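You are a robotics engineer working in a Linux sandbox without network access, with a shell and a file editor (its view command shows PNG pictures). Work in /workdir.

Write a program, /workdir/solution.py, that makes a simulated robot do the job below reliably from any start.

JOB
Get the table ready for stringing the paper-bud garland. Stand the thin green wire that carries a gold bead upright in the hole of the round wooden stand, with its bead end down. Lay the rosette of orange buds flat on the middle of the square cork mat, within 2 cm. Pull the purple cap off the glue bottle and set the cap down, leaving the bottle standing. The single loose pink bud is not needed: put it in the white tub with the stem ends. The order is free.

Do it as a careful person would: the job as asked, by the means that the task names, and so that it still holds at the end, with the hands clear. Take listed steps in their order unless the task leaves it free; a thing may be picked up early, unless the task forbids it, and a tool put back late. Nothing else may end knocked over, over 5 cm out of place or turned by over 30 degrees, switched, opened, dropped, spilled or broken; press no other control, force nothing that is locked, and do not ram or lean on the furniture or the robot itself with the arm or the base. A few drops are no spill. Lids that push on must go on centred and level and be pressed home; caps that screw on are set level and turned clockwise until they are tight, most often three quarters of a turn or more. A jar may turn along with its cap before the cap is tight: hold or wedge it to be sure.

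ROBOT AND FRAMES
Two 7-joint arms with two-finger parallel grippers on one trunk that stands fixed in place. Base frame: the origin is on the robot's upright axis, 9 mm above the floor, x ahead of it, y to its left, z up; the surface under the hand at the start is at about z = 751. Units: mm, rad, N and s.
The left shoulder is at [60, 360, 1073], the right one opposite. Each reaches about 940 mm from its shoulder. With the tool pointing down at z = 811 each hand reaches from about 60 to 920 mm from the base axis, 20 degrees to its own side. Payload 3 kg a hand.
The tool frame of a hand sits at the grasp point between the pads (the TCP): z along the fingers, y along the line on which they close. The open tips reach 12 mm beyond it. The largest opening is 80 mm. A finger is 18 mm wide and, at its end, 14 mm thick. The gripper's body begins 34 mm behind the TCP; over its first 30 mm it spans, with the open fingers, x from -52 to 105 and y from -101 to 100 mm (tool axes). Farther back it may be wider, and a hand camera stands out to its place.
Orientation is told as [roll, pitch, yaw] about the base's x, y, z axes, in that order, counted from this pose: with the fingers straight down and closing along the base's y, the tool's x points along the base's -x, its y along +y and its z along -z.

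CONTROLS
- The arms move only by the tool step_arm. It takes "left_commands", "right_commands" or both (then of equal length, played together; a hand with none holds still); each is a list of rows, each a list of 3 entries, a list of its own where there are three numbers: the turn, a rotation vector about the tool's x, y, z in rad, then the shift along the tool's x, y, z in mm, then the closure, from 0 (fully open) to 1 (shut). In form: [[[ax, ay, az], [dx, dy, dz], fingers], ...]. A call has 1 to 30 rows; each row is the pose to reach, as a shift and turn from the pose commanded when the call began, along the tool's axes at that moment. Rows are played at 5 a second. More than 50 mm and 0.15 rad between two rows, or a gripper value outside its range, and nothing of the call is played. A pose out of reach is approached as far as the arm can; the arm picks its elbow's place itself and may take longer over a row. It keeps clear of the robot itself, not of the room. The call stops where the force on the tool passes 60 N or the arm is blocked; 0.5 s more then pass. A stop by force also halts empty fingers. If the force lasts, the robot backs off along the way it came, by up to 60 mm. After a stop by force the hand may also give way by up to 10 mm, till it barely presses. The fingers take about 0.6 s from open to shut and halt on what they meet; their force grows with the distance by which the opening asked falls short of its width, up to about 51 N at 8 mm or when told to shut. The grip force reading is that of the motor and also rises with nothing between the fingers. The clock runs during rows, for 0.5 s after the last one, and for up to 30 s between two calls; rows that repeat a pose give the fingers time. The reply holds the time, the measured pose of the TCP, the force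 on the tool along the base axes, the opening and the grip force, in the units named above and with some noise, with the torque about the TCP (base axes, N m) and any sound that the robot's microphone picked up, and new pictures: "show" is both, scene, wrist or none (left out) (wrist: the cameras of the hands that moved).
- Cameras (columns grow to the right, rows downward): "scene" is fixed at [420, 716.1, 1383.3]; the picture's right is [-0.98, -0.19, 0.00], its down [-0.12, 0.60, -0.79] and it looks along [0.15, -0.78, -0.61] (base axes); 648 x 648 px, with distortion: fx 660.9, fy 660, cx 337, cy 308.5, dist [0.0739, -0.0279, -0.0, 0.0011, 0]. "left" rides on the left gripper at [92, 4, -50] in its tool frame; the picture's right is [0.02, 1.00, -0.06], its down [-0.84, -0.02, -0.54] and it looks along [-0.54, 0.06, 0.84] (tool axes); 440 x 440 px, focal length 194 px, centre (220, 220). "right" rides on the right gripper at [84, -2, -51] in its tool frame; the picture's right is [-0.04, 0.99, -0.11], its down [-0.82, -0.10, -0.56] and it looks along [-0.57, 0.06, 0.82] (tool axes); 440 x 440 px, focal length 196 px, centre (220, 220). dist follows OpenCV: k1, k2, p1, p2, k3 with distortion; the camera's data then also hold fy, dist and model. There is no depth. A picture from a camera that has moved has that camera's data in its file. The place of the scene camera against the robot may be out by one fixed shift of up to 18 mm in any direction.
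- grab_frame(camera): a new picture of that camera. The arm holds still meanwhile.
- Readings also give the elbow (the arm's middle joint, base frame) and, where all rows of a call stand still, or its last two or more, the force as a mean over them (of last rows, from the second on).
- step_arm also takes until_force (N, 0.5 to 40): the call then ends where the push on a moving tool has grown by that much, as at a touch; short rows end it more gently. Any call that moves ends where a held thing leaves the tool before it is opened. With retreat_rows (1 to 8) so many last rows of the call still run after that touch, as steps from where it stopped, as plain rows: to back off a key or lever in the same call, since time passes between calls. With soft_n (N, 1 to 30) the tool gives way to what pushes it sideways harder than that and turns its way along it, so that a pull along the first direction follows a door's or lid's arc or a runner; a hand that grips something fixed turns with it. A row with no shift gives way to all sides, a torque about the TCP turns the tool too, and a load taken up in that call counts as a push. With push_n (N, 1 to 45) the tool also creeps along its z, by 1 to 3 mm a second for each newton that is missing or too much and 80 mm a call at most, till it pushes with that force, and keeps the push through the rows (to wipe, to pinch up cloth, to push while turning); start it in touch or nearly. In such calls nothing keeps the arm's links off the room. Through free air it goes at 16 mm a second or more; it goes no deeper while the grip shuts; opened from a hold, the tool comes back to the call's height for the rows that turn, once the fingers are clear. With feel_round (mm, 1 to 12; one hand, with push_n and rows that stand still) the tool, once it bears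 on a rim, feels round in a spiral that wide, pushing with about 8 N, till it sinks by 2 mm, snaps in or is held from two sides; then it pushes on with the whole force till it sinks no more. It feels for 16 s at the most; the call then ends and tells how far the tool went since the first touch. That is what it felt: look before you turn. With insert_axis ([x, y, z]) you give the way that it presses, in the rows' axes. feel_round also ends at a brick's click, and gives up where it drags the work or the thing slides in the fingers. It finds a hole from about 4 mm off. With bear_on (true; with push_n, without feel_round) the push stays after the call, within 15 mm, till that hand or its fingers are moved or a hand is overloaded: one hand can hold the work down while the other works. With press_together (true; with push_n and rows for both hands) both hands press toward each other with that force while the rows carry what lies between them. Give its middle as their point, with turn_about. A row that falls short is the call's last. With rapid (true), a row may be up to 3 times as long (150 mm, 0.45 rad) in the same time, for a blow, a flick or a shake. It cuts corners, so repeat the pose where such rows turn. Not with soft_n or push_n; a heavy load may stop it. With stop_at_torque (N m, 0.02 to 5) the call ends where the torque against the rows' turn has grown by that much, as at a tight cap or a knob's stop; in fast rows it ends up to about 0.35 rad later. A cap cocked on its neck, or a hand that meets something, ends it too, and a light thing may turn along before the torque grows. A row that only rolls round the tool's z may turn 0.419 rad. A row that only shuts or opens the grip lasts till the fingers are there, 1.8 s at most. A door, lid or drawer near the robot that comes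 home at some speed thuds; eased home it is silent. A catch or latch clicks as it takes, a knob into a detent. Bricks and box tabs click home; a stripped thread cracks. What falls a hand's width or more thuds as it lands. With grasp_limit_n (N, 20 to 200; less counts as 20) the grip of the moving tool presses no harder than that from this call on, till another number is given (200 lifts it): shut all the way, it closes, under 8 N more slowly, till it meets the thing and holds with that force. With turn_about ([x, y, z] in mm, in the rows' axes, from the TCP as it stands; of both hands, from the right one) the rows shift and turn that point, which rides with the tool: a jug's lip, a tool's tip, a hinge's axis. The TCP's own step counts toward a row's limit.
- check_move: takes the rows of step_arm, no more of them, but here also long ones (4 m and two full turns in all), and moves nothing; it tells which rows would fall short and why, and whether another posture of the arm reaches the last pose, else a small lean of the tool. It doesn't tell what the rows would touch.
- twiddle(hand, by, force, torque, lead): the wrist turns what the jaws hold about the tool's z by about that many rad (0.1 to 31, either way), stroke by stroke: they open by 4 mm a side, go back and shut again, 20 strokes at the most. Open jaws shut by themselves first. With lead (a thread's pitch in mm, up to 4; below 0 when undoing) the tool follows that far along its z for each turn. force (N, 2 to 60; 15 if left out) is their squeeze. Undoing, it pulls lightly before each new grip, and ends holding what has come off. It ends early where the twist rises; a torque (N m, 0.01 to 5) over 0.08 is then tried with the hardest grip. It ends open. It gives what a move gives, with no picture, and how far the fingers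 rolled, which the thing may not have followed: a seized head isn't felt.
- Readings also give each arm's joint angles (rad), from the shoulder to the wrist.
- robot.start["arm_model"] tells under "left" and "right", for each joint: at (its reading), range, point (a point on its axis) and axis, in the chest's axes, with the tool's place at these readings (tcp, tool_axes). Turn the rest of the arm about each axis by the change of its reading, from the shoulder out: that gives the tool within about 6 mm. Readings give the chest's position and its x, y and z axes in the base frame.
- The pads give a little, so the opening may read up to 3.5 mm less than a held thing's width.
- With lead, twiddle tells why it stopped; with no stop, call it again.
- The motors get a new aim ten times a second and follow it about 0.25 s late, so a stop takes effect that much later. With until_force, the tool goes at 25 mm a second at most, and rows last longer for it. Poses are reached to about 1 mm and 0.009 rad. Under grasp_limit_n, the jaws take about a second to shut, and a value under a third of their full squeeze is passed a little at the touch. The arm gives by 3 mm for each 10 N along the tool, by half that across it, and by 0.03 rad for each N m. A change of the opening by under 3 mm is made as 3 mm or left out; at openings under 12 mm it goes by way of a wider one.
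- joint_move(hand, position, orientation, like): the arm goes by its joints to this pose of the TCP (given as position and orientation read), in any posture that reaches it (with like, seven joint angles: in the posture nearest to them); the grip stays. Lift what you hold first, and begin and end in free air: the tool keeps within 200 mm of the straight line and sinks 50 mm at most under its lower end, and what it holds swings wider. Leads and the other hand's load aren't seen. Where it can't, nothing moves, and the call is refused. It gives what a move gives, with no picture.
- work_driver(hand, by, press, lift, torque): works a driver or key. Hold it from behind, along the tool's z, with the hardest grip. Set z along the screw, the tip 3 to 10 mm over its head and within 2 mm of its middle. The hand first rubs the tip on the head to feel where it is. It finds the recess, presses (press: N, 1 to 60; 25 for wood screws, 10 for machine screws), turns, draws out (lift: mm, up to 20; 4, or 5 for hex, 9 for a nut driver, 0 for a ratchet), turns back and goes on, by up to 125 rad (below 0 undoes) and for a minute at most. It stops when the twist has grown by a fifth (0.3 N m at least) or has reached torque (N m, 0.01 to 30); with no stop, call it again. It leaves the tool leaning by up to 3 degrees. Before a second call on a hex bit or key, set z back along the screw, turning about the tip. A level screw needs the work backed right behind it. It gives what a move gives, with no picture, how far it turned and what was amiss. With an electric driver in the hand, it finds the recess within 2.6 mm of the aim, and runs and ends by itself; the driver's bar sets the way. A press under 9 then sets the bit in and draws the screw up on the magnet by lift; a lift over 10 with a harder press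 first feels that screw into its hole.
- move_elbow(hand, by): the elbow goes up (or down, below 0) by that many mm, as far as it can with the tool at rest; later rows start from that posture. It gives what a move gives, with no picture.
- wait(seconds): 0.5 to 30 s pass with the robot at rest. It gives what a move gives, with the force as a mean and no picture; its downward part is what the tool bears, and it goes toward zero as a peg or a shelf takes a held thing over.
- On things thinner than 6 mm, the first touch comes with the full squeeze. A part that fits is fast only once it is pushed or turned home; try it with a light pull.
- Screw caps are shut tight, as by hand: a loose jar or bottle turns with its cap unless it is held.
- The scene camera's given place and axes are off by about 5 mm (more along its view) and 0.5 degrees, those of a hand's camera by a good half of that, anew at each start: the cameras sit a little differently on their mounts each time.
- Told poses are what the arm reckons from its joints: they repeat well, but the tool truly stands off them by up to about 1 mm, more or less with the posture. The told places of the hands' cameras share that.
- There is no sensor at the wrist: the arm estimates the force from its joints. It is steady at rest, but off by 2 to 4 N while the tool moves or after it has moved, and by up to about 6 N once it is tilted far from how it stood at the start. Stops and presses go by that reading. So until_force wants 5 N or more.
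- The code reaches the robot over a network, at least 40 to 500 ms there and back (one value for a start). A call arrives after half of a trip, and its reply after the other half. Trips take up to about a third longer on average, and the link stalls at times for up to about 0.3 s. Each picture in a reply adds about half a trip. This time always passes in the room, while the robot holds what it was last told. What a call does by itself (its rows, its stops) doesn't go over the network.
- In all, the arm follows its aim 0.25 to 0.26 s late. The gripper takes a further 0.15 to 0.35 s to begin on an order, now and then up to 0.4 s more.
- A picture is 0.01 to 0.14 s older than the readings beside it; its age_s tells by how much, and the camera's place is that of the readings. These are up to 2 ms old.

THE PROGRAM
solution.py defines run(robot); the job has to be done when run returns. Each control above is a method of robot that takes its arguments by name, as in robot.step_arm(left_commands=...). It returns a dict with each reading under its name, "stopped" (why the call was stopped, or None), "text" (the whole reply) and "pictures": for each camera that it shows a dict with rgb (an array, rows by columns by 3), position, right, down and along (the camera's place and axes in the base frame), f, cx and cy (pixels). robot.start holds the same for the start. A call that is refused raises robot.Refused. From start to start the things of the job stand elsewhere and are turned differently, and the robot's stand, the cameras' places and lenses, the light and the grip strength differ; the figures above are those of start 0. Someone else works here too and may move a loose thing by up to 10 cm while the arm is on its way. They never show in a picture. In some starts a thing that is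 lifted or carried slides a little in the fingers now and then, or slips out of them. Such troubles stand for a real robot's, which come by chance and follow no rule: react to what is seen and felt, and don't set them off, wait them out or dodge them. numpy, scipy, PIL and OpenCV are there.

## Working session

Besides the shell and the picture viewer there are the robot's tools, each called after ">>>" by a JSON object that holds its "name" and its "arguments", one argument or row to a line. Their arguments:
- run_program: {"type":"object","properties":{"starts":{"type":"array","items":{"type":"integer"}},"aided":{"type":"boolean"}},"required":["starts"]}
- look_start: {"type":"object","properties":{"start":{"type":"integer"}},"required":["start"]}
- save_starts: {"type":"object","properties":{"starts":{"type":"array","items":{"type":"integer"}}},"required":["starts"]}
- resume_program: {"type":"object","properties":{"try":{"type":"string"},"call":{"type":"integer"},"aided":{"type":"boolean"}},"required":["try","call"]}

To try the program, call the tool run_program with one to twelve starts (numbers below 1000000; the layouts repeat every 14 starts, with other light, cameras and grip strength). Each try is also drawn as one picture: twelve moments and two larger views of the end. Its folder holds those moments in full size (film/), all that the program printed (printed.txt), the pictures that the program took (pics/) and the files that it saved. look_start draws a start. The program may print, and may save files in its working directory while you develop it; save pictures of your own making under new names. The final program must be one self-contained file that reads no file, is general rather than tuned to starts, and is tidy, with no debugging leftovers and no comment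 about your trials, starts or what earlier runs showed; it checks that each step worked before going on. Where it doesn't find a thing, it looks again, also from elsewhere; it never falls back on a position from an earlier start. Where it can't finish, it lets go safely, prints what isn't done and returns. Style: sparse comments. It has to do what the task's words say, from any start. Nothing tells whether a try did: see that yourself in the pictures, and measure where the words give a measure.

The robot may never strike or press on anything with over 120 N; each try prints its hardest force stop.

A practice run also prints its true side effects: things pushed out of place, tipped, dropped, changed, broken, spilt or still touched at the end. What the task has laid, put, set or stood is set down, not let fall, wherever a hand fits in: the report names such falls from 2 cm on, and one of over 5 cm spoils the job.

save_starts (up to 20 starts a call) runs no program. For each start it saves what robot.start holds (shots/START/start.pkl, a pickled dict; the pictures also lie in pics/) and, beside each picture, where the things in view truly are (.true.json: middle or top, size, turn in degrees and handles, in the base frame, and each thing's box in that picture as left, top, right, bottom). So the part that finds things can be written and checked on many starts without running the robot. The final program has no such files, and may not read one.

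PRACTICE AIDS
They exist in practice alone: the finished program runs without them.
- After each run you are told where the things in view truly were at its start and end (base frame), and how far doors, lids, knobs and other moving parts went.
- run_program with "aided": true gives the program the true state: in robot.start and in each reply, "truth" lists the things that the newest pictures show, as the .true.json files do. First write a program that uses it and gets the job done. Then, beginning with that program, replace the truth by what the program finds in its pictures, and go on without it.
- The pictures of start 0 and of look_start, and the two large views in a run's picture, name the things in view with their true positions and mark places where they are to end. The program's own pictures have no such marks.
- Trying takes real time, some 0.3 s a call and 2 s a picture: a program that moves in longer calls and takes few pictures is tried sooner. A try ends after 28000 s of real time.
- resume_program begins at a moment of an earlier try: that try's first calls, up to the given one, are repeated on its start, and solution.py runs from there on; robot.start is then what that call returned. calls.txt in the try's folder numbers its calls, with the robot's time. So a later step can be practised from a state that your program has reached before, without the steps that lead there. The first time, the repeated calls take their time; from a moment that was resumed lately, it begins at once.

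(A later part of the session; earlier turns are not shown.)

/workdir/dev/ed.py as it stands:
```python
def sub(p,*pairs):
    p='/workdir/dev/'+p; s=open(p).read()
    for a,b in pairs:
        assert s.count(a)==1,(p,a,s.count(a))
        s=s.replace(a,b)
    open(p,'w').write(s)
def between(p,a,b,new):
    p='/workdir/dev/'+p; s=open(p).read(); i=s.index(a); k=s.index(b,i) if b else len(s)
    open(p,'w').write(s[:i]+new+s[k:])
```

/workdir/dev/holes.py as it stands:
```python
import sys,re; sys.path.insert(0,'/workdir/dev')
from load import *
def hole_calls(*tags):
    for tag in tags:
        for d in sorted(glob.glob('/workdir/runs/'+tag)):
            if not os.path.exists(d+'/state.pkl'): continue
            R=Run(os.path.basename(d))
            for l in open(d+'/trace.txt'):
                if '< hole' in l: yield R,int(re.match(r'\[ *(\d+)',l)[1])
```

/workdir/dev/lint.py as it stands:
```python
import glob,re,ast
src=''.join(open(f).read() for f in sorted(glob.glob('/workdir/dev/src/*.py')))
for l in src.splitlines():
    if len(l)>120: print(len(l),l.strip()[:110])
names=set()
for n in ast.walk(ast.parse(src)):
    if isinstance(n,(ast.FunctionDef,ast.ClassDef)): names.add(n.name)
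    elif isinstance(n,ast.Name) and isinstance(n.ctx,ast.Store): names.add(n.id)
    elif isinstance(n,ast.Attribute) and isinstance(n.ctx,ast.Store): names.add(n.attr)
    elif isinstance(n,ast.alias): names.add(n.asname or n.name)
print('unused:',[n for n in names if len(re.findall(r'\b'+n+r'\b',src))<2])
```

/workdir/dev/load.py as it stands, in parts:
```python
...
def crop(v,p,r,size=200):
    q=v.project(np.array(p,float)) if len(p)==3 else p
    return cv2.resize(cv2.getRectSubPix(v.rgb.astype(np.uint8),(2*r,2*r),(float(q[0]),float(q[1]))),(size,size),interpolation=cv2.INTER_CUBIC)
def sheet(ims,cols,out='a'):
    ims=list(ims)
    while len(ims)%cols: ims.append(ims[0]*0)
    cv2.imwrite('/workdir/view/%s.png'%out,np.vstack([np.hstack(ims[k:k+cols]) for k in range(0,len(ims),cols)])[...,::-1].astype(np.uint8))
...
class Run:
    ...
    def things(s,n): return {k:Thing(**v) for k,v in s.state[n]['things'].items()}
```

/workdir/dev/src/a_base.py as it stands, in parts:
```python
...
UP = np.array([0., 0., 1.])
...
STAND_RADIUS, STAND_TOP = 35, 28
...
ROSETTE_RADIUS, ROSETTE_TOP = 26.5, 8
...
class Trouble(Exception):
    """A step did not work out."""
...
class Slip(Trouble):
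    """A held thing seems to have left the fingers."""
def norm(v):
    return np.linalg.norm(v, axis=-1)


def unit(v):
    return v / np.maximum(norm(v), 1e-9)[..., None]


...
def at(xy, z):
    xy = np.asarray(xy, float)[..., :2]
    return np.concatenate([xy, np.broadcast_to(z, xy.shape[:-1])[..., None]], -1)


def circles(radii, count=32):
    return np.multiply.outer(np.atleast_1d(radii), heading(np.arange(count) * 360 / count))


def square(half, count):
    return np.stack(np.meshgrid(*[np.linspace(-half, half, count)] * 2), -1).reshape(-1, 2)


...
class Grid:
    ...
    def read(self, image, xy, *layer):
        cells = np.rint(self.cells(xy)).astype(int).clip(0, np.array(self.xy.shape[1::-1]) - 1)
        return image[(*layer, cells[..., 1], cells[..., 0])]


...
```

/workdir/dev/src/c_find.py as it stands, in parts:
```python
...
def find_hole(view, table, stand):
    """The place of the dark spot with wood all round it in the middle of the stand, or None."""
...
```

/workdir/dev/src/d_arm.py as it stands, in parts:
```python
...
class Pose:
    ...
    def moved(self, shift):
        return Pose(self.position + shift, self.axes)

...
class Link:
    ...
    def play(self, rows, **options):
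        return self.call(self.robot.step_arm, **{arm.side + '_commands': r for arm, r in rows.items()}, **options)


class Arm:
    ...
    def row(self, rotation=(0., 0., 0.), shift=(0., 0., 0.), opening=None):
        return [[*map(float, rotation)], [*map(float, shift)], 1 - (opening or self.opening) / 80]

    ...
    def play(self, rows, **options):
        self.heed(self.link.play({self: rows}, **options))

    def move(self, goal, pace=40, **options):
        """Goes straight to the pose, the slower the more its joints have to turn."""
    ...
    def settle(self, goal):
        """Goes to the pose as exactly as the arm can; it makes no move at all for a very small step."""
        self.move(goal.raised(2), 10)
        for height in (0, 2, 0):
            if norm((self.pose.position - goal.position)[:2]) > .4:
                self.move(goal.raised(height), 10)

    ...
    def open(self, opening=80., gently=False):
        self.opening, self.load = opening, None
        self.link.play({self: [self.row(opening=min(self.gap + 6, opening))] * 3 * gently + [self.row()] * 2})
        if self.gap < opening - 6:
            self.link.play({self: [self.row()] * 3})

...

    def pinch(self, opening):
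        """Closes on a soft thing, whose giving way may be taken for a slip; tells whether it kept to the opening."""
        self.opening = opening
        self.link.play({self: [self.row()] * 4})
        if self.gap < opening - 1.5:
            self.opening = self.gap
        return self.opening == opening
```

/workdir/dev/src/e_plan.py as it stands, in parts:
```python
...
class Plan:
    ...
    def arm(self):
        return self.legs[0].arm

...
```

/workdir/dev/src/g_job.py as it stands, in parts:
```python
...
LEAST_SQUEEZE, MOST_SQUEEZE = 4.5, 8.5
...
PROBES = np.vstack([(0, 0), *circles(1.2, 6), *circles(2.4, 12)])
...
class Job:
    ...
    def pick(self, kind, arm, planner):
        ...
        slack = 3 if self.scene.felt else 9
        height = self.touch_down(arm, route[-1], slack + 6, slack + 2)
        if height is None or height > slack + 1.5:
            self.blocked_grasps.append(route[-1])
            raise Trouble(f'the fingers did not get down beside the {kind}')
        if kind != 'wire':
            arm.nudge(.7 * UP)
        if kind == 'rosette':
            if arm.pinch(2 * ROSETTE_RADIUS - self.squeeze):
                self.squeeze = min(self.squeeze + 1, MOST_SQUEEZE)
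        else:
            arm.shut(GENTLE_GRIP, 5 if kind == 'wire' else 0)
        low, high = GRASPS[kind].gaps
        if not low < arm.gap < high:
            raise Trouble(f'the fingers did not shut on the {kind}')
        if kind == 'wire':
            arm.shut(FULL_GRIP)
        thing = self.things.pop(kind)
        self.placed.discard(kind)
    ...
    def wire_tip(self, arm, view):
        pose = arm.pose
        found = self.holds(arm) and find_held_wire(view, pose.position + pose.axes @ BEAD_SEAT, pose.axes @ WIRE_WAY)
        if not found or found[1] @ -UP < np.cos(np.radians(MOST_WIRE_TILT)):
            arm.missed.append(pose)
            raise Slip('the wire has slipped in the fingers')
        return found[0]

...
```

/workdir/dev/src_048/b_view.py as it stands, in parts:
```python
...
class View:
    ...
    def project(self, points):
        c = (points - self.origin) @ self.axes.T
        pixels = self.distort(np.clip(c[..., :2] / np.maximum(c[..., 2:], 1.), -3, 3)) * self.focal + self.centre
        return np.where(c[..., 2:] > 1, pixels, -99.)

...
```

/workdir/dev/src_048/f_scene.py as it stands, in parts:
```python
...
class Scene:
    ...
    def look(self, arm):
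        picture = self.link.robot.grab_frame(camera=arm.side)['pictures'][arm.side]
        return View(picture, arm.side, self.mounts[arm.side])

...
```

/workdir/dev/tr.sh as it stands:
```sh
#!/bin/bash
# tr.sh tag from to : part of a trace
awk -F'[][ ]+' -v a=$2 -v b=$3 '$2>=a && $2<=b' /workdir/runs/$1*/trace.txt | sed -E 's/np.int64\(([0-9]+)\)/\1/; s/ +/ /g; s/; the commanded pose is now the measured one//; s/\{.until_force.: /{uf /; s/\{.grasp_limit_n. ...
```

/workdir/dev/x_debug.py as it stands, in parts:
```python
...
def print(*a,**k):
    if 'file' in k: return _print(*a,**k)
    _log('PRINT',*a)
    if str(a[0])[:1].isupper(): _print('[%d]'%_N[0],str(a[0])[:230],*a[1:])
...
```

View /workdir/view/a.png

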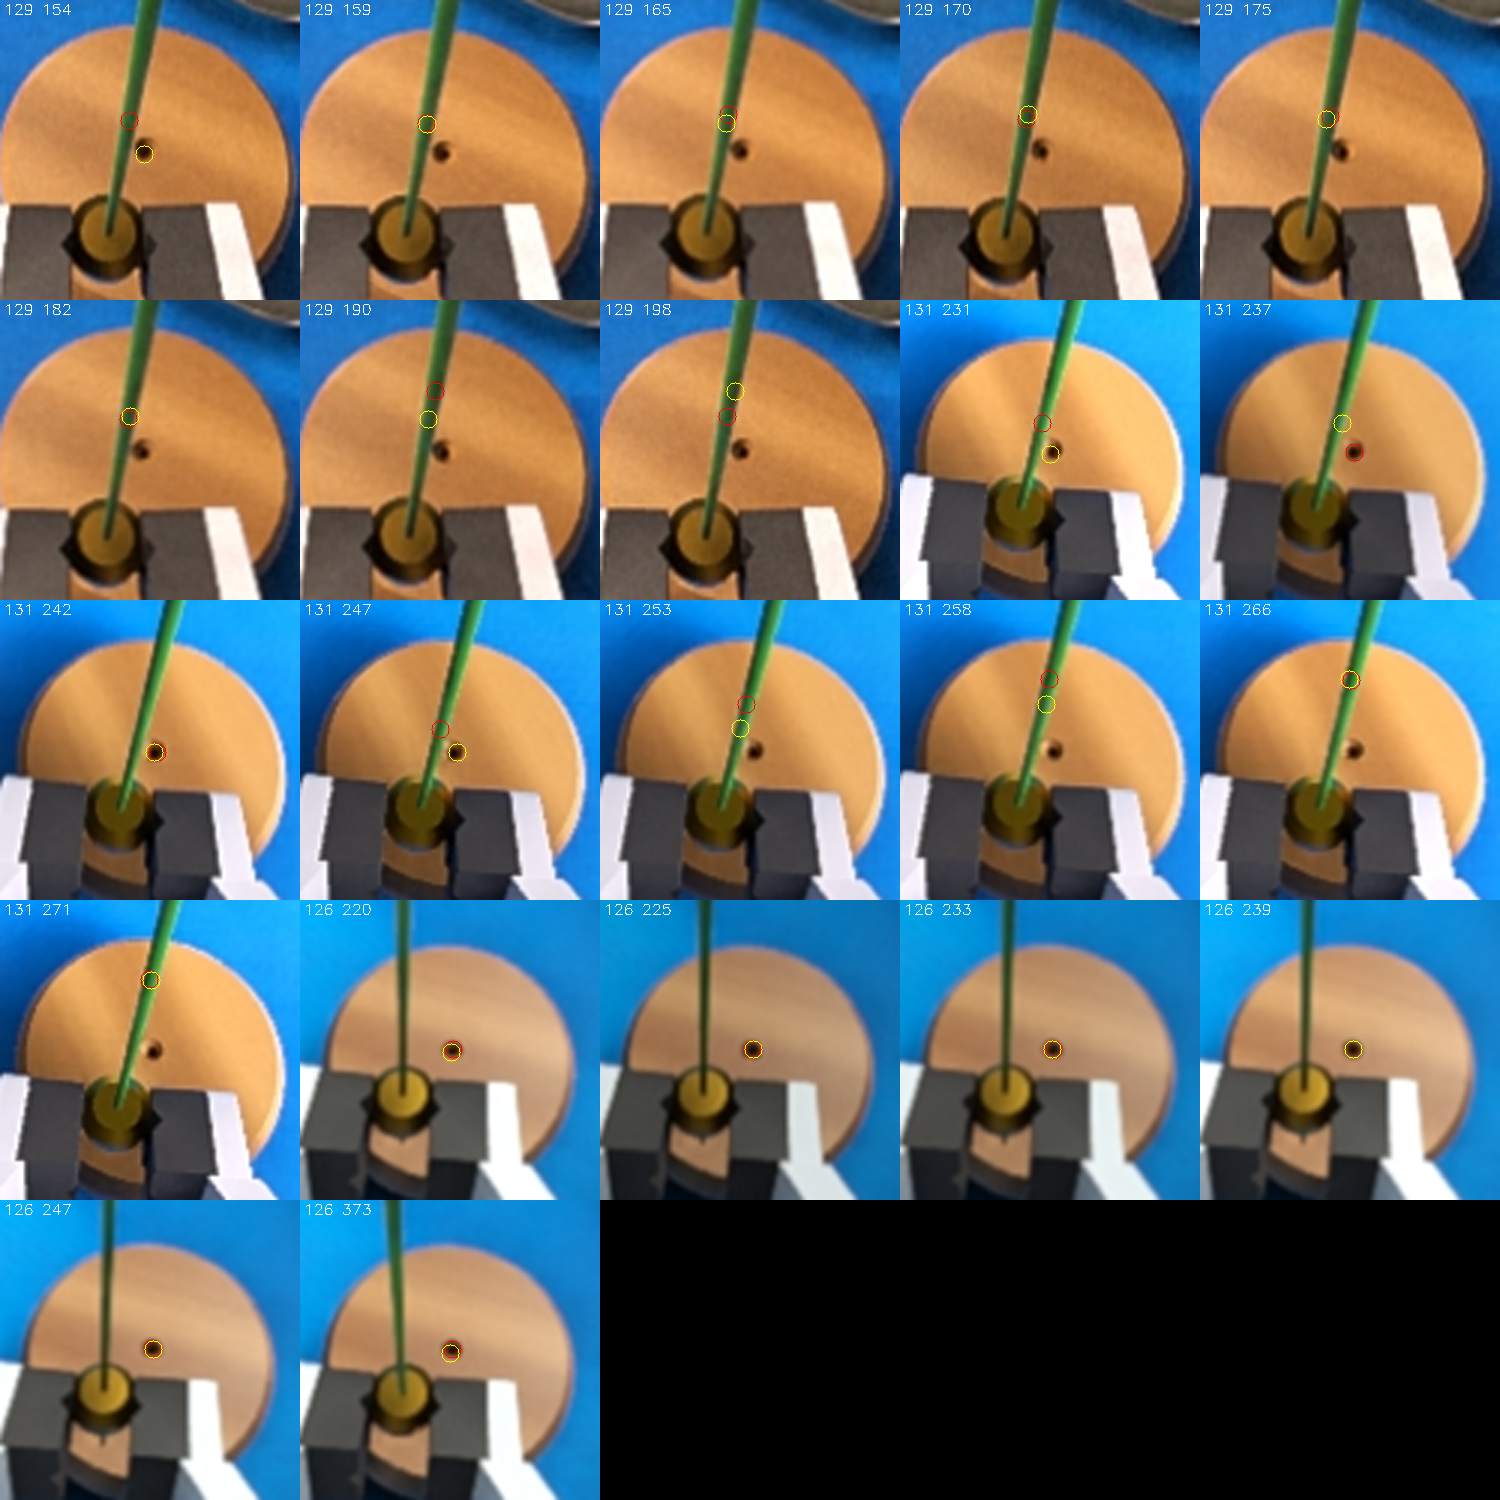

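```bash
cd /workdir && python - <<'E'
import sys; sys.path.insert(0,'dev')
from ed import *
between('src/c_find.py','def find_hole','def find_held_wire','''def find_hole(view, table, stand):
    """The place of the dark spot with wood all round it in the middle of the stand; None if the wire hides it."""
    places = stand.xy + square(7, 57)
    rings = at(places[:, None, None] + circles((.5, 1.2, 2.5, 4.5), 12), table + STAND_TOP)
    red, green = view.read(view.rgb[..., 0], rings), view.read(view.green, rings)
    dark = 1 - red[:, :2].mean((1, 2)) / (np.percentile(red[:, 3] + 255 * green[:, 3], 20, axis=1) + 1)
    dark *= green[:, :2].mean((1, 2)) < .15
    if dark.max() < .2 or green[dark.argmax(), 2].max() > .4:
        return None
    return np.average(places, 0, (dark - .7 * dark.max()).clip(0) * (norm(places - places[dark.argmax()]) < 3))


''')
between('src/g_job.py','    def thread(self','            arm.settle(','''    def tip_and_hole(self, arm, beside):
        for shift in (0, 20, -8):
            arm.move(beside.moved(shift * np.cross(unit(at(beside.axes[:, 2], 0.)), UP)), 15)
            view = self.scene.look(arm)
            tip, hole = self.wire_tip(arm, view), find_hole(view, self.table, self.things['stand'])
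            if hole is not None:
                self.things['stand'].xy = hole
                return tip, hole
        arm.missed.append(beside)
        raise Trouble('the hole is not to be seen')

    def thread(self, arm, beside, pose):
        """Sets the tip over the hole by eye, and probes round that place until it sinks in."""
        for offset in PROBES:
            tip, hole = self.tip_and_hole(arm, beside)
''')
E
cat > dev/ev_hole.py <<'E'
import sys; sys.path.insert(0,'/workdir/dev')
from holes import *
ims=[]; E=[]; first={}
for R,n in hole_calls(*sys.argv[1:]):
    if n not in R.files or 'stand' not in R.state[n]['truth']: continue
    v=R.view(n); S=R.state[n]; st=R.things(n)['stand']; z=S['table']+28; t=np.array(S['truth']['stand'][0][:2])
    if norm(st.xy-t)>30: continue
    if norm(st.xy-t)>4: st.xy=t
    h=find_hole(v,S['table'],st)
    rings=at(st.xy+circles((.5,1.2,4.5),12),z) if h is None else at(h+circles((.5,1.2,4.5),12),z); red=v.read(v.rgb[...,0],rings)
    if h is not None: E.append((norm(h-t),1-red[:2].mean()/np.median(red[2])))
    if h is None or norm(h-t)>2.6:
        print(R.dir[-12:],n,None if h is None else h-t)
        q=v.project(at(t,z)); im=crop(v,q,30,180)
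        if h is not None: cv2.circle(im,tuple(np.int32((v.project(at(h,z))-q)*3+90).tolist()),9,(255,0,0),1)
        cv2.putText(im,'%s %d'%(R.dir[-3:],n),(3,14),0,.5,(255,255,255)); ims.append(im)
print(len(E),np.percentile(E,[0,5,50,90,100],axis=0).T)
if ims: sheet(ims[:48],8)
E
python dev/ev_hole.py '03[4-9]*' '04*' '05*' | awk '{printf "%s; ", $0}'
```

```text
/034_start12 144 None; s/034_start5 126 None; 046_start111 149 [ 2.31 -1.71]; 046_start111 161 [ 2.35 -2.15]; 046_start111 232 [ 2.38 -1.08]; 047_start104 178 None; 051_start129 175 None; 051_start129 238 None; 176 [[0.21 0.39 1.31 2.23 3.18];  [0.62 0.65 0.74 0.8  0.85]]; 
```

View /workdir/view/a.png

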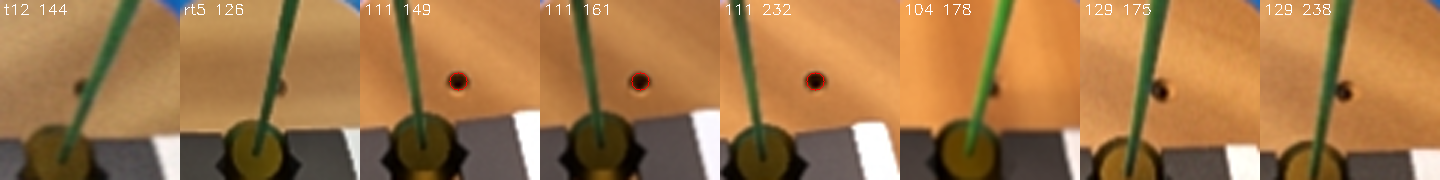

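```bash
cd /workdir && sed -i 's/if dark.max() < .2 or/if dark.max() < .35 or/' dev/src/c_find.py; dev/tr.sh 051_start131 54 66 190; echo; dev/tr.sh 051_start131 86 98 190; echo; dev/tr.sh 051_start131 118 140 150
```

```text
54 l 6 [356.2 36.2 830.8] gap 75.7 0.0 F [-0.5 -0.6 -1.5] 
55 < locate rosette ([357.0, 36.0], -18.5, 0, 1.0) (0.1s)
56 l 4 [357.4 36.1 800.2] gap 75.7 0.0 F [-0.1 -0.8 1.2] 
57 < locate rosette ([357.8, 35.2], -18.4, 0, 0.92) (0.0s)
58 l 3 [356.8 34.8 789.1] gap 75.7 0.0 F [ 0.4 -0.4 -0.9] 
59 l 14 {uf 5} [357.1 35.2 780.1] gap 75.7 0.0 F [ 0.4 -0.6 1.7] TOUCH
59 < touch_down left -0.3 (3.5s)
60 l 2 [357. 35.4 780.5] gap 75.7 0.1 F [-1.1 -0.7 0.4] 
61 l 4 [357.4 35.3 780.7] gap 41.6 9.0 F [-1.1 -0.8 0.5] stopped in row 2 (left hand): the held thing left the tool
62 l 6 [356.9 36.1 830.8] gap 35.5 11.2 F [ 0.3 0.9 -1. ] stopped in row 6 (left hand): the held thing left the tool
62 PRINT Could not lay the rosette on the mat: the left hand stopped in row 6 (left hand): the held thing left the tool.
62 >> recover
63 wait {'seconds': 1} 
64 < holds left 0.0 (1.0s)
65 l 5 [356.9 36.2 830.8] gap 72.0 0.1 F [ 0.2 0.6 -1.1] 
66 l 4 [356.9 36.1 875.6] gap 72.0 0.0 F [-0.6 0.5 -0.2] 

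86 < locate rosette ([356.8, 36.9], -18.6, 0, 1.0) (0.0s)
87 l 4 [356.2 36.8 801. ] gap 76.0 0.1 F [-0.7 -1.2 0. ] 
88 < locate rosette ([358.6, 36.1], -18.7, 0, 0.82) (0.0s)
89 l 3 [358.2 36. 789.2] gap 76.0 0.0 F [-1.3 -1.2 1.2] 
90 l 14 {uf 5} [358.3 36.4 780.4] gap 76.0 0.0 F [ 1.5 -0.1 0.8] TOUCH
90 < touch_down left -0.0 (3.4s)
91 l 2 [357.9 36.4 781.7] gap 76.0 0.0 F [ 0.7 0.3 -1.1] 
92 l 4 [358.4 35.8 781.5] gap 49.6 0.0 F [ 0.4 -0.4 -0.2] 
93 l 6 [358.2 36.3 829.9] gap 49.6 0.0 F [ 0.8 -1.2 -0.3] 
94 < holds left 0.0 (0.7s)
94 PRINT Could not lay the rosette on the mat: the rosette did not come up with the fingers.
94 >> recover
95 wait {'seconds': 1} 
96 < holds left 0.0 (0.7s)
97 l 5 [358.2 36.1 829.8] gap 79.6 0.1 F [ 1. -1.2 -0.4] 
98 l 4 [358.1 36.4 874.8] gap 79.6 0.1 F [-0.8 -1.3 -1.1] 

118 l 6 [356.8 37.1 918.3] gap 75.6 0.0 F [-1.4 -0.3 0.9] 
118 < taking_plan left ('left', 11.7, 0, [0.9, 0.1, -0.0, 2.4, 0.0, 0.7, 0.6]) (0.2s)
118 < grasp_plan left rosette ('left', 11.7, 0, [0.9, 0.1, -0.0, 2.4, 0.0, 0.7, 0.6]) (0.2s)
119 l 0 JM 0.06 [376.1 -32. 938.6] gap 75.6 0.0 
120 l 0 JM 0.06 [376.1 -32.2 918. ] gap 75.6 0.1 
121 l 3 [376.1 -31.9 918.9] gap 75.6 0.0 F [-0.9 -0.9 -0.1] 
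122 < locate rosette ([375.1, -29.8], -15.3, 0, 1.0) (0.1s)
123 l 5 [375.1 -29.3 830.9] gap 75.6 0.0 F [-1. -0.4 -0.3] 
124 < locate rosette ([375.1, -29.8], -15.7, 0, 1.0) (0.1s)
125 l 4 [375.6 -29.8 799.6] gap 75.6 0.1 F [-0.1 -1.8 -1.3] 
126 < locate rosette ([375.1, -30.2], -15.7, 0, 1.0) (0.0s)
127 l 3 [374.9 -30.5 789.9] gap 75.6 0.0 F [1.3 0.2 0.2] 
128 l 15 {uf 5} [375. -30.8 780.3] gap 75.6 0.1 F [0.2 1.1 0.5] TOUCH
128 < touch_down left -0.1 (3.7s)
129 l 2 [375. -31. 781.4] gap 75.6 0.2 F [ 0.3 0.3 -0.5] 
130 l 4 [375. -31. 781.5] gap 46.6 0.8 F [ 0.2 -0.2 0. ] stopped in row 2 (left hand): the held thing left the tool
131 l 6 [375.1 -30.9 830.2] gap 46.4 1.2 F [ 0. -1.6 0.1] 
132 < holds left 1.0 (0.8s)
132 < laying_plan left mat ('left', 6.9, 11, [0.4, 0.6, 0.0, 1.9, -0.0, 0.6, 0.3]) (0.3s)
133 l 0 JM 0.01 [374.7 -29.8 920.1] gap 46.4 1.1 
134 l 0 JM 0.01 [550. 52.7 920.1] gap 46.4 1.1 
135 l 0 JM 0.01 [616.6 84.9 921. ] gap 46.4 1.4 
136 l 0 JM 0.01 [616.9 84.7 830.1] gap 46.4 0.6 
137 l 3 [616.3 84.9 831.1] gap 46.4 0.8 F [-0.3 -1.6 0.5] 
138 < locate mat ([616.9, 86.0], 20.7, 0, 0.84) (0.1s)
139 l 3 [616.8 86.5 813.7] gap 46.4 0.6 F [ 0. -0.1 2.3] 
140 l 30 {uf 5} [617.2 85.6 786.1] gap 46.4 1.1 F [-1. -1. 0.7] TOUCH
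140 truth mat [617.0, 84.0, 771.0] -70.0 0 
140 < touch_down left -0.2 (9.5s)
```

```bash
cd /workdir && dev/tr.sh 051_start126 216 255 150 | grep -E "uf|PRINT|hole|inhand" | cut -c1-120 | awk 'NR%1==0' | grep -A1 -E "uf|PRINT|hole" | grep -v "^--" ; dev/tr.sh 051_start126 286 300 150;  dev/tr.sh 051_start126 330 336 150
```

```text
220 < hole [911.6 -91.7]
221 truth wire [916.0, -87.0, 861.0] 115.0 4 inhand [43.8 -0.8 -4.6]
222 r 30 {uf 5} [906.5 -94.3 806.9] gap 10.9 46.8 F [-0.6 2.3 4.4] TOUCH
222 truth wire [917.0, -87.0, 849.0] 115.0 5 inhand [43.8 -0.4 -4.3]
225 < hole [911.4 -91.5]
226 truth wire [917.0, -88.0, 861.0] 116.0 4 inhand [43.5 -0.6 -4.6]
230 r 30 {uf 5} [906.8 -94.2 807. ] gap 10.9 47.1 F [-1.4 2.8 2.9] TOUCH
230 truth wire [918.0, -86.0, 849.0] 116.0 5 inhand [44.1 -0.6 -3.1]
233 < hole [911.7 -91.6]
234 truth wire [918.0, -85.0, 861.0] 116.0 5 inhand [44.1 -1. -3. ]
236 r 29 {uf 5} [907.8 -93.6 806.9] gap 10.9 46.6 F [-1.6 2.1 4.1] TOUCH
236 truth wire [919.0, -85.0, 849.0] 116.0 6 inhand [44.3 -1. -2.9]
239 < hole [911.7 -91.6]
240 truth wire [917.0, -86.0, 861.0] 115.0 6 inhand [44.3 -0.8 -3.3]
244 r 30 {uf 5} [905.8 -93.3 806.8] gap 10.9 47.4 F [0.7 2.8 2.2] TOUCH
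244 truth wire [917.0, -85.0, 849.0] 116.0 6 inhand [44.3 -0.7 -2.8]
247 < hole [911.8 -91.3]
248 truth wire [918.0, -85.0, 861.0] 115.0 6 inhand [44.5 -0.7 -2.6]
249 r 30 {uf 5} [906.5 -93. 806.6] gap 10.9 46.8 F [-2.2 2.5 2.2] TOUCH
249 truth wire [918.0, -84.0, 849.0] 115.0 7 inhand [44.8 -1.1 -2.6]
252 PRINT Could not stand the wire in its hole: the wire has slipped in the fingers.
254 truth wire [890.0, -93.0, 883.0] 115.0 8 inhand [44.1 -0. -2.7]
286 r 0 JM 0.01 [515.2 78.9 790.4] gap 32.2 0.0 
287 r 3 [515.5 79.4 774.1] gap 32.2 0.1 F [-1.3 2.8 4.1] 
288 r 14 {uf 5} [515.9 79.3 765.4] gap 32.2 0.1 F [-0.3 1.8 3.1] TOUCH
288 < touch_down right 0.2 (3.4s)
289 r 4 {gl 20} [515.8 79.4 765.4] gap 11.5 18.4 F [-0.2 2.2 3.2] 
289 truth wire [476.0, 67.0, 755.0] -72.0 93 
290 r 4 {gl 200} [515.8 79.4 765.4] gap 10.9 46.7 F [-0.2 2.1 3.2] 
291 r 5 [516. 79. 812.3] gap 10.9 47.1 F [-1.1 2.5 1.5] 
291 truth wire [476.0, 67.0, 802.0] -72.0 93 inhand [42.2 0.3 -8.4]
291 < holds right 1.0 (0.0s)
291 < threading_plan right ('right', 159.8, 19, [0.2, 1.0, 0.0, 1.3, 1.9, 0.6, 0.9]) (0.2s)
292 r 0 JM 0.00 [516. 79.4 872.7] gap 10.9 47.1 
292 truth wire [476.0, 67.0, 861.0] -72.0 95 inhand [42.9 -0.1 -7.2]
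293 r 0 JM 0.02 [765.8 -67.9 872.1] gap 10.9 47.3 
293 truth wire [759.0, -36.0, 902.0] 166.0 38 inhand [43.7 0.3 -6.7]
294 r 0 JM 0.05 [ 860.3 -122.7 872.3] gap 10.9 47.4 
294 truth wire [870.0, -111.0, 913.0] 131.0 8 inhand [43.4 -0.3 -1.5]
295 r 0 JM 0.05 [ 859.9 -122.9 855. ] gap 10.9 47.0 
295 truth wire [870.0, -111.0, 896.0] 131.0 8 inhand [43.9 -0.1 -1.2]
296 r 3 [ 859.8 -122.7 854.9] gap 10.9 47.4 F [-1.3 0.9 3.9] 
296 truth wire [870.0, -111.0, 895.0] 131.0 8 inhand [43. 0.1 -1. ]
297 < locate stand ([910.7, -92.1], 0.0, 0, 0.71) (0.1s)
298 r 5 [ 882.2 -111.2 817.3] gap 10.9 46.9 F [-0.2 2. 2.6] 
298 truth wire [892.0, -99.0, 858.0] 131.0 8 inhand [43.6 -0.5 -0.9]
299 < holds right 1.0 (0.0s)
299 PRINT Could not stand the wire in its hole: the wire has slipped in the fingers.
299 >> recover
300 wait {'seconds': 1} 
300 < holds right 1.0 (0.0s)
330 r 3 [518.9 80.7 773.4] gap 31.9 0.0 F [-0.3 2.5 3.1] 
331 r 13 {uf 5} [518.6 81.1 765.4] gap 31.9 0.1 F [-0.1 2.4 3.3] TOUCH
331 < touch_down right 0.0 (3.6s)
332 r 4 {gl 20} [518.7 81.1 765.4] gap 11.5 19.7 F [-0.2 2.5 3.6] 
333 r 4 {gl 200} [518.7 81.2 765.4] gap 10.9 47.5 F [-0.1 2.5 3.5] 
334 r 5 [518.7 80.5 812.5] gap 0.0 35.0 F [-0.8 1.8 2. ] stopped in row 5 (right hand): the held thing left the tool
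334 truth wire [477.0, 68.0, 755.0] -72.0 93 inhand [63.8 0.1 33.6]
334 PRINT Could not stand the wire in its hole: the right hand stopped in row 5 (right hand): the held thing left the tool.
334 >> recover
335 wait {'seconds': 1} 
335 < holds right 0.0 (0.0s)
336 r 5 [518.7 80.5 812.5] gap 30.0 0.0 F [-1. 2.3 2. ] 
```

```bash
cd /workdir && cat > dev/ros_g.py <<'E'
import re,sys,glob
for tag in sys.argv[1:]:
  for d in sorted(glob.glob('/workdir/runs/'+tag)):
    try: L=open(d+'/trace.txt').read().splitlines()
    except: continue
    st=0; out=[]
    for l in L:
        if '>> transfer rosette' in l: st=1; out=[]; continue
        if st==1 and '< touch_down' in l: st=2; continue
        if st>=2 and (m:=re.search(r'gap (\S+) (\S+)',l)):
            st+=1
            if 3<st<9: out.append('%s/%s%s'%(m[1],m[2],'!' if 'left the tool' in l else ''))
        if st>=2 and ('< touch_down' in l or 'PRINT' in l):
            print(d.split('/')[-1],' '.join(out),'FAIL' if 'PRINT' in l else ''); st=0
E
python dev/ros_g.py '03[4-9]*' '04*' '05*'
```

```text
034_start0 48.2/0.1! 48.2/1.1 48.2/1.0 48.2/0.6 48.2/0.6 
034_start10 48.0/3.1! 48.0/2.9 48.0/3.0 48.0/3.0 48.0/2.7 
034_start11 47.5/0.3! 47.5/0.6 47.5/0.3 47.5/0.7 47.5/0.6 
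034_start12 47.8/1.2! 47.8/1.3 47.8/1.1 47.8/0.5 47.8/0.5 
034_start3 48.1/0.5! 48.1/0.0 48.1/0.3 48.1/0.9 48.1/0.3 
034_start5 48.5/0.6! 48.5/0.3 48.5/1.0 48.5/1.3 48.5/0.3 
034_start7 48.4/0.8! 48.4/1.4 48.4/1.4 48.4/1.5 48.4/1.3 
035_start14 48.1/0.5! 48.1/0.9 48.1/0.6 48.1/0.2 48.1/0.9 
035_start15 48.3/1.5! 48.3/1.4 48.3/1.4 48.3/1.7 48.3/1.5 
035_start16 48.3/1.2! 48.3/0.9 48.3/1.5 48.3/1.3 48.3/0.6 
035_start20 48.3/2.1! 48.3/2.4 48.3/2.5 48.3/2.6 48.3/2.3 
035_start22 48.2/0.4! 48.2/0.4 48.2/0.5 48.2/0.4 48.2/0.5 
035_start23 48.1/1.2 48.1/0.9 48.1/1.0 48.1/0.3 48.1/1.2 
035_start27 47.9/1.0 47.9/1.2 47.9/1.3 47.9/1.1 47.9/0.4 
035_start32 48.2/1.1! 48.2/0.5 48.2/0.9 48.2/0.6 48.2/0.2 
044_start14 48.1/0.8! 48.1/0.6 48.1/1.0 48.1/0.3 48.1/1.0 
044_start16 48.1/0.7! 48.3/1.5 48.3/1.0 48.3/1.1 48.3/1.2 
044_start22 48.4/0.6! 48.4/0.6 48.7/0.1 48.7/0.0 48.7/0.9 
044_start22 46.8/0.9! 46.8/0.5 46.8/0.8 46.8/1.0 46.8/0.9 
044_start23 48.1/0.6! 48.1/0.4 48.1/1.1 48.1/0.8 48.1/0.1 
044_start32 48.2/0.5! 48.2/0.9 48.2/0.9 48.2/1.5 48.2/0.9 
046_start101 48.2/1.3! 48.2/1.5 48.2/1.2 48.2/1.2 48.2/1.4 
046_start102 48.1/0.0! 48.1/0.8 48.1/0.1 48.1/0.7 48.1/0.5 
046_start103 48.4/1.5! 48.4/1.7 48.4/0.8 48.4/0.8 48.4/1.3 
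046_start104 48.2/0.6! 48.2/0.1 48.2/0.4 48.2/0.7 48.2/0.3 
046_start105 48.2/1.7! 48.2/1.4 48.2/1.6 48.2/1.8 48.2/1.1 
046_start106 48.4/0.8! 48.4/1.3 48.4/1.4 48.4/1.2 48.4/1.6 
046_start107 48.3/0.9! 48.3/0.4 48.3/0.4 48.3/0.9 48.3/0.8 
046_start108 48.5/0.6! 48.5/1.1 48.5/0.5 48.5/0.8 48.5/1.0 
046_start109 48.1/1.0! 48.1/1.6 48.1/1.9 48.1/2.0 48.1/1.6 
046_start110 47.2/2.6! 47.2/2.2 47.2/1.8 47.2/2.5 47.2/2.7 
046_start111 48.3/1.4! 48.3/1.3 48.3/1.9 48.3/1.7 48.3/1.4 
046_start113 46.4/2.8! 49.0/0.0 FAIL
046_start113 44.5/3.0! 47.9/0.1 FAIL
046_start113 44.1/3.1! 47.1/0.0 FAIL
046_start113 46.7/0.4! 46.7/0.1 FAIL
046_start113 44.8/2.8! 44.8/2.8 44.8/3.2 44.8/2.9 44.8/2.9 
047_start104 48.2/0.7! 48.1/0.3 48.2/0.8 48.2/0.1 48.2/1.5 
047_start105 40.0/5.5! 41.8/0.1 FAIL
047_start105 46.8/1.3! 47.2/1.5 47.2/1.3 47.2/1.8 46.8/1.4 
047_start109 47.8/1.2! 48.1/1.0 48.1/1.6 48.1/1.8 48.1/1.5 
047_start110 47.2/2.6! 47.2/2.0 47.2/2.1 47.2/2.5 47.2/2.7 
047_start111 47.9/1.2! 47.9/1.9 47.9/2.1 47.9/1.5 47.9/2.0 
047_start113 47.9/0.3 48.3/1.6 48.3/1.9 48.3/1.0 48.3/2.0 
048_start112 48.5/1.7! 48.5/1.5 48.5/1.8 48.5/1.6 48.5/1.8 
048_start114 49.2/2.5 49.2/2.6 49.2/2.5 49.2/2.8 49.2/2.8 
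048_start115 48.3/0.8! 48.3/1.2 48.3/1.2 48.3/0.7 48.3/1.0 
048_start116 48.3/0.5! 48.3/1.0 48.3/0.6 48.3/0.6 48.3/0.6 
048_start117 48.4/0.7! 48.4/1.0 48.4/0.9 48.4/1.2 48.4/1.6 
048_start118 48.1/0.6! 48.1/0.1 48.1/0.8 48.1/0.5 48.1/0.2 
048_start119 48.0/1.2! 48.0/0.8 48.0/1.8 48.0/1.2 48.0/0.9 
048_start120 48.8/3.2! 48.5/3.3 48.5/3.8 48.5/3.3 48.5/3.3 
048_start121 48.2/1.5! 48.2/1.0 48.2/0.5 48.2/0.8 48.2/1.2 
048_start122 47.9/1.8! 47.9/1.4 47.9/2.0 47.9/1.0 47.9/1.4 
048_start123 48.4/0.4! 48.4/0.3 48.4/0.1 48.4/0.7 48.4/0.4 
048_start124 46.6/0.9! 46.6/0.1 FAIL
048_start124 48.2/0.4! 48.2/0.3 48.2/0.2 48.2/0.1 48.2/0.4 
050_start112 48.5/1.5! 48.5/1.6 48.5/1.6 48.5/1.4 48.5/2.3 
050_start114 49.2/2.5 49.2/2.6 49.2/2.8 49.2/2.8 49.2/3.2 
050_start116 48.3/0.9! 48.3/0.5 48.3/0.4 48.3/0.3 48.3/0.6 
050_start117 48.4/1.1! 48.4/0.9 48.4/0.3 48.4/0.8 48.4/1.2 
050_start121 48.2/0.3! 48.2/0.5 48.2/0.6 48.2/0.8 48.2/1.2 
050_start124 48.6/0.7! 48.6/0.5 48.6/0.6 48.6/0.2 48.6/0.9 
051_start125 47.8/1.8! 47.8/1.5 47.8/1.2 47.8/1.1 47.8/1.4 
051_start126 48.4/1.5! 48.4/1.8 48.4/1.9 48.4/1.7 48.4/2.0 
051_start127 48.5/1.0! 48.5/1.2 48.5/1.3 48.5/1.4 48.5/0.5 
051_start128 48.3/0.1! 48.3/0.1 48.3/0.4 48.3/0.9 48.3/1.0 
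051_start129 48.6/0.6! 48.6/0.6 48.6/0.5 48.6/0.3 48.6/1.0 
051_start130 48.3/1.0! 48.3/0.2 48.3/0.3 48.3/0.6 48.3/0.0 
051_start131 41.6/9.0! 35.5/11.2! FAIL
051_start131 49.6/0.0 49.6/0.0 FAIL
051_start131 46.6/0.8! 46.4/1.2 46.4/1.1 46.4/1.1 46.4/1.4 
051_start132 48.2/1.5! 48.2/1.1 48.2/1.0 48.2/1.2 48.2/0.8 
051_start133 48.0/0.9! 48.0/0.8 48.0/0.8 48.0/0.4 48.0/1.3 
051_start134 46.9/0.2! 46.8/0.4 46.8/0.1 46.8/0.4 46.8/0.6 
051_start135 48.4/2.7! 48.4/2.8 48.4/3.2 48.4/2.4 48.4/2.6 
051_start136 48.0/2.6! 48.3/1.9 48.3/1.7 48.3/2.2 48.3/2.3 
```

```bash
cd /workdir && python - <<'E'
import sys; sys.path.insert(0,'dev')
from ed import *
between('src/d_arm.py','    def pinch(',None,'''    def pinch(self, opening):
        """Closes on a soft thing, whose giving way may be taken for a slip; lets go if the jaws close much too far."""
        before, self.opening = self.opening, opening
        self.link.play({self: [self.row()] * 4})
        if self.gap < opening - 4.5:
            self.open(before)
            raise Slip('the jaws closed too far')
        if self.gap < opening - 1.5:
            self.opening = self.gap
''')
sub('src/g_job.py',('''            if arm.pinch(2 * ROSETTE_RADIUS - self.squeeze):
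                self.squeeze = min(self.squeeze + 1, MOST_SQUEEZE)
''','''            arm.pinch(2 * ROSETTE_RADIUS - self.squeeze)
            self.squeeze = min(self.squeeze + 1, MOST_SQUEEZE)
'''))
E
python dev/mk.py x_debug && python dev/lint.py; python dev/fake.py 0 14 | tail -16 | cut -c1-160
```

```text
1946 lines
unused: ['__getitem__']
0 OK 11s 201 calls 65 hops {'stand': 30, 'bottle': 1}
1 OK 9s 163 calls 50 hops {'bottle': 1}
2 OK 11s 202 calls 66 hops {'stand': 21, 'bottle': 1}
3 OK 5s 127 calls 41 hops {}
4 OK 7s 166 calls 57 hops {'stand': 23}
5 OK 6s 128 calls 42 hops {}
6 OK 8s 162 calls 49 hops {}
7 OK 6s 129 calls 43 hops {}
8 OK 6s 134 calls 48 hops {}
9 OK 13s 166 calls 50 hops {'bottle': 2}
10 OK 5s 124 calls 38 hops {}
11 OK 5s 133 calls 47 hops {}
12 OK 8s 161 calls 48 hops {'bottle': 1}
13 OK 8s 169 calls 56 hops {}
```

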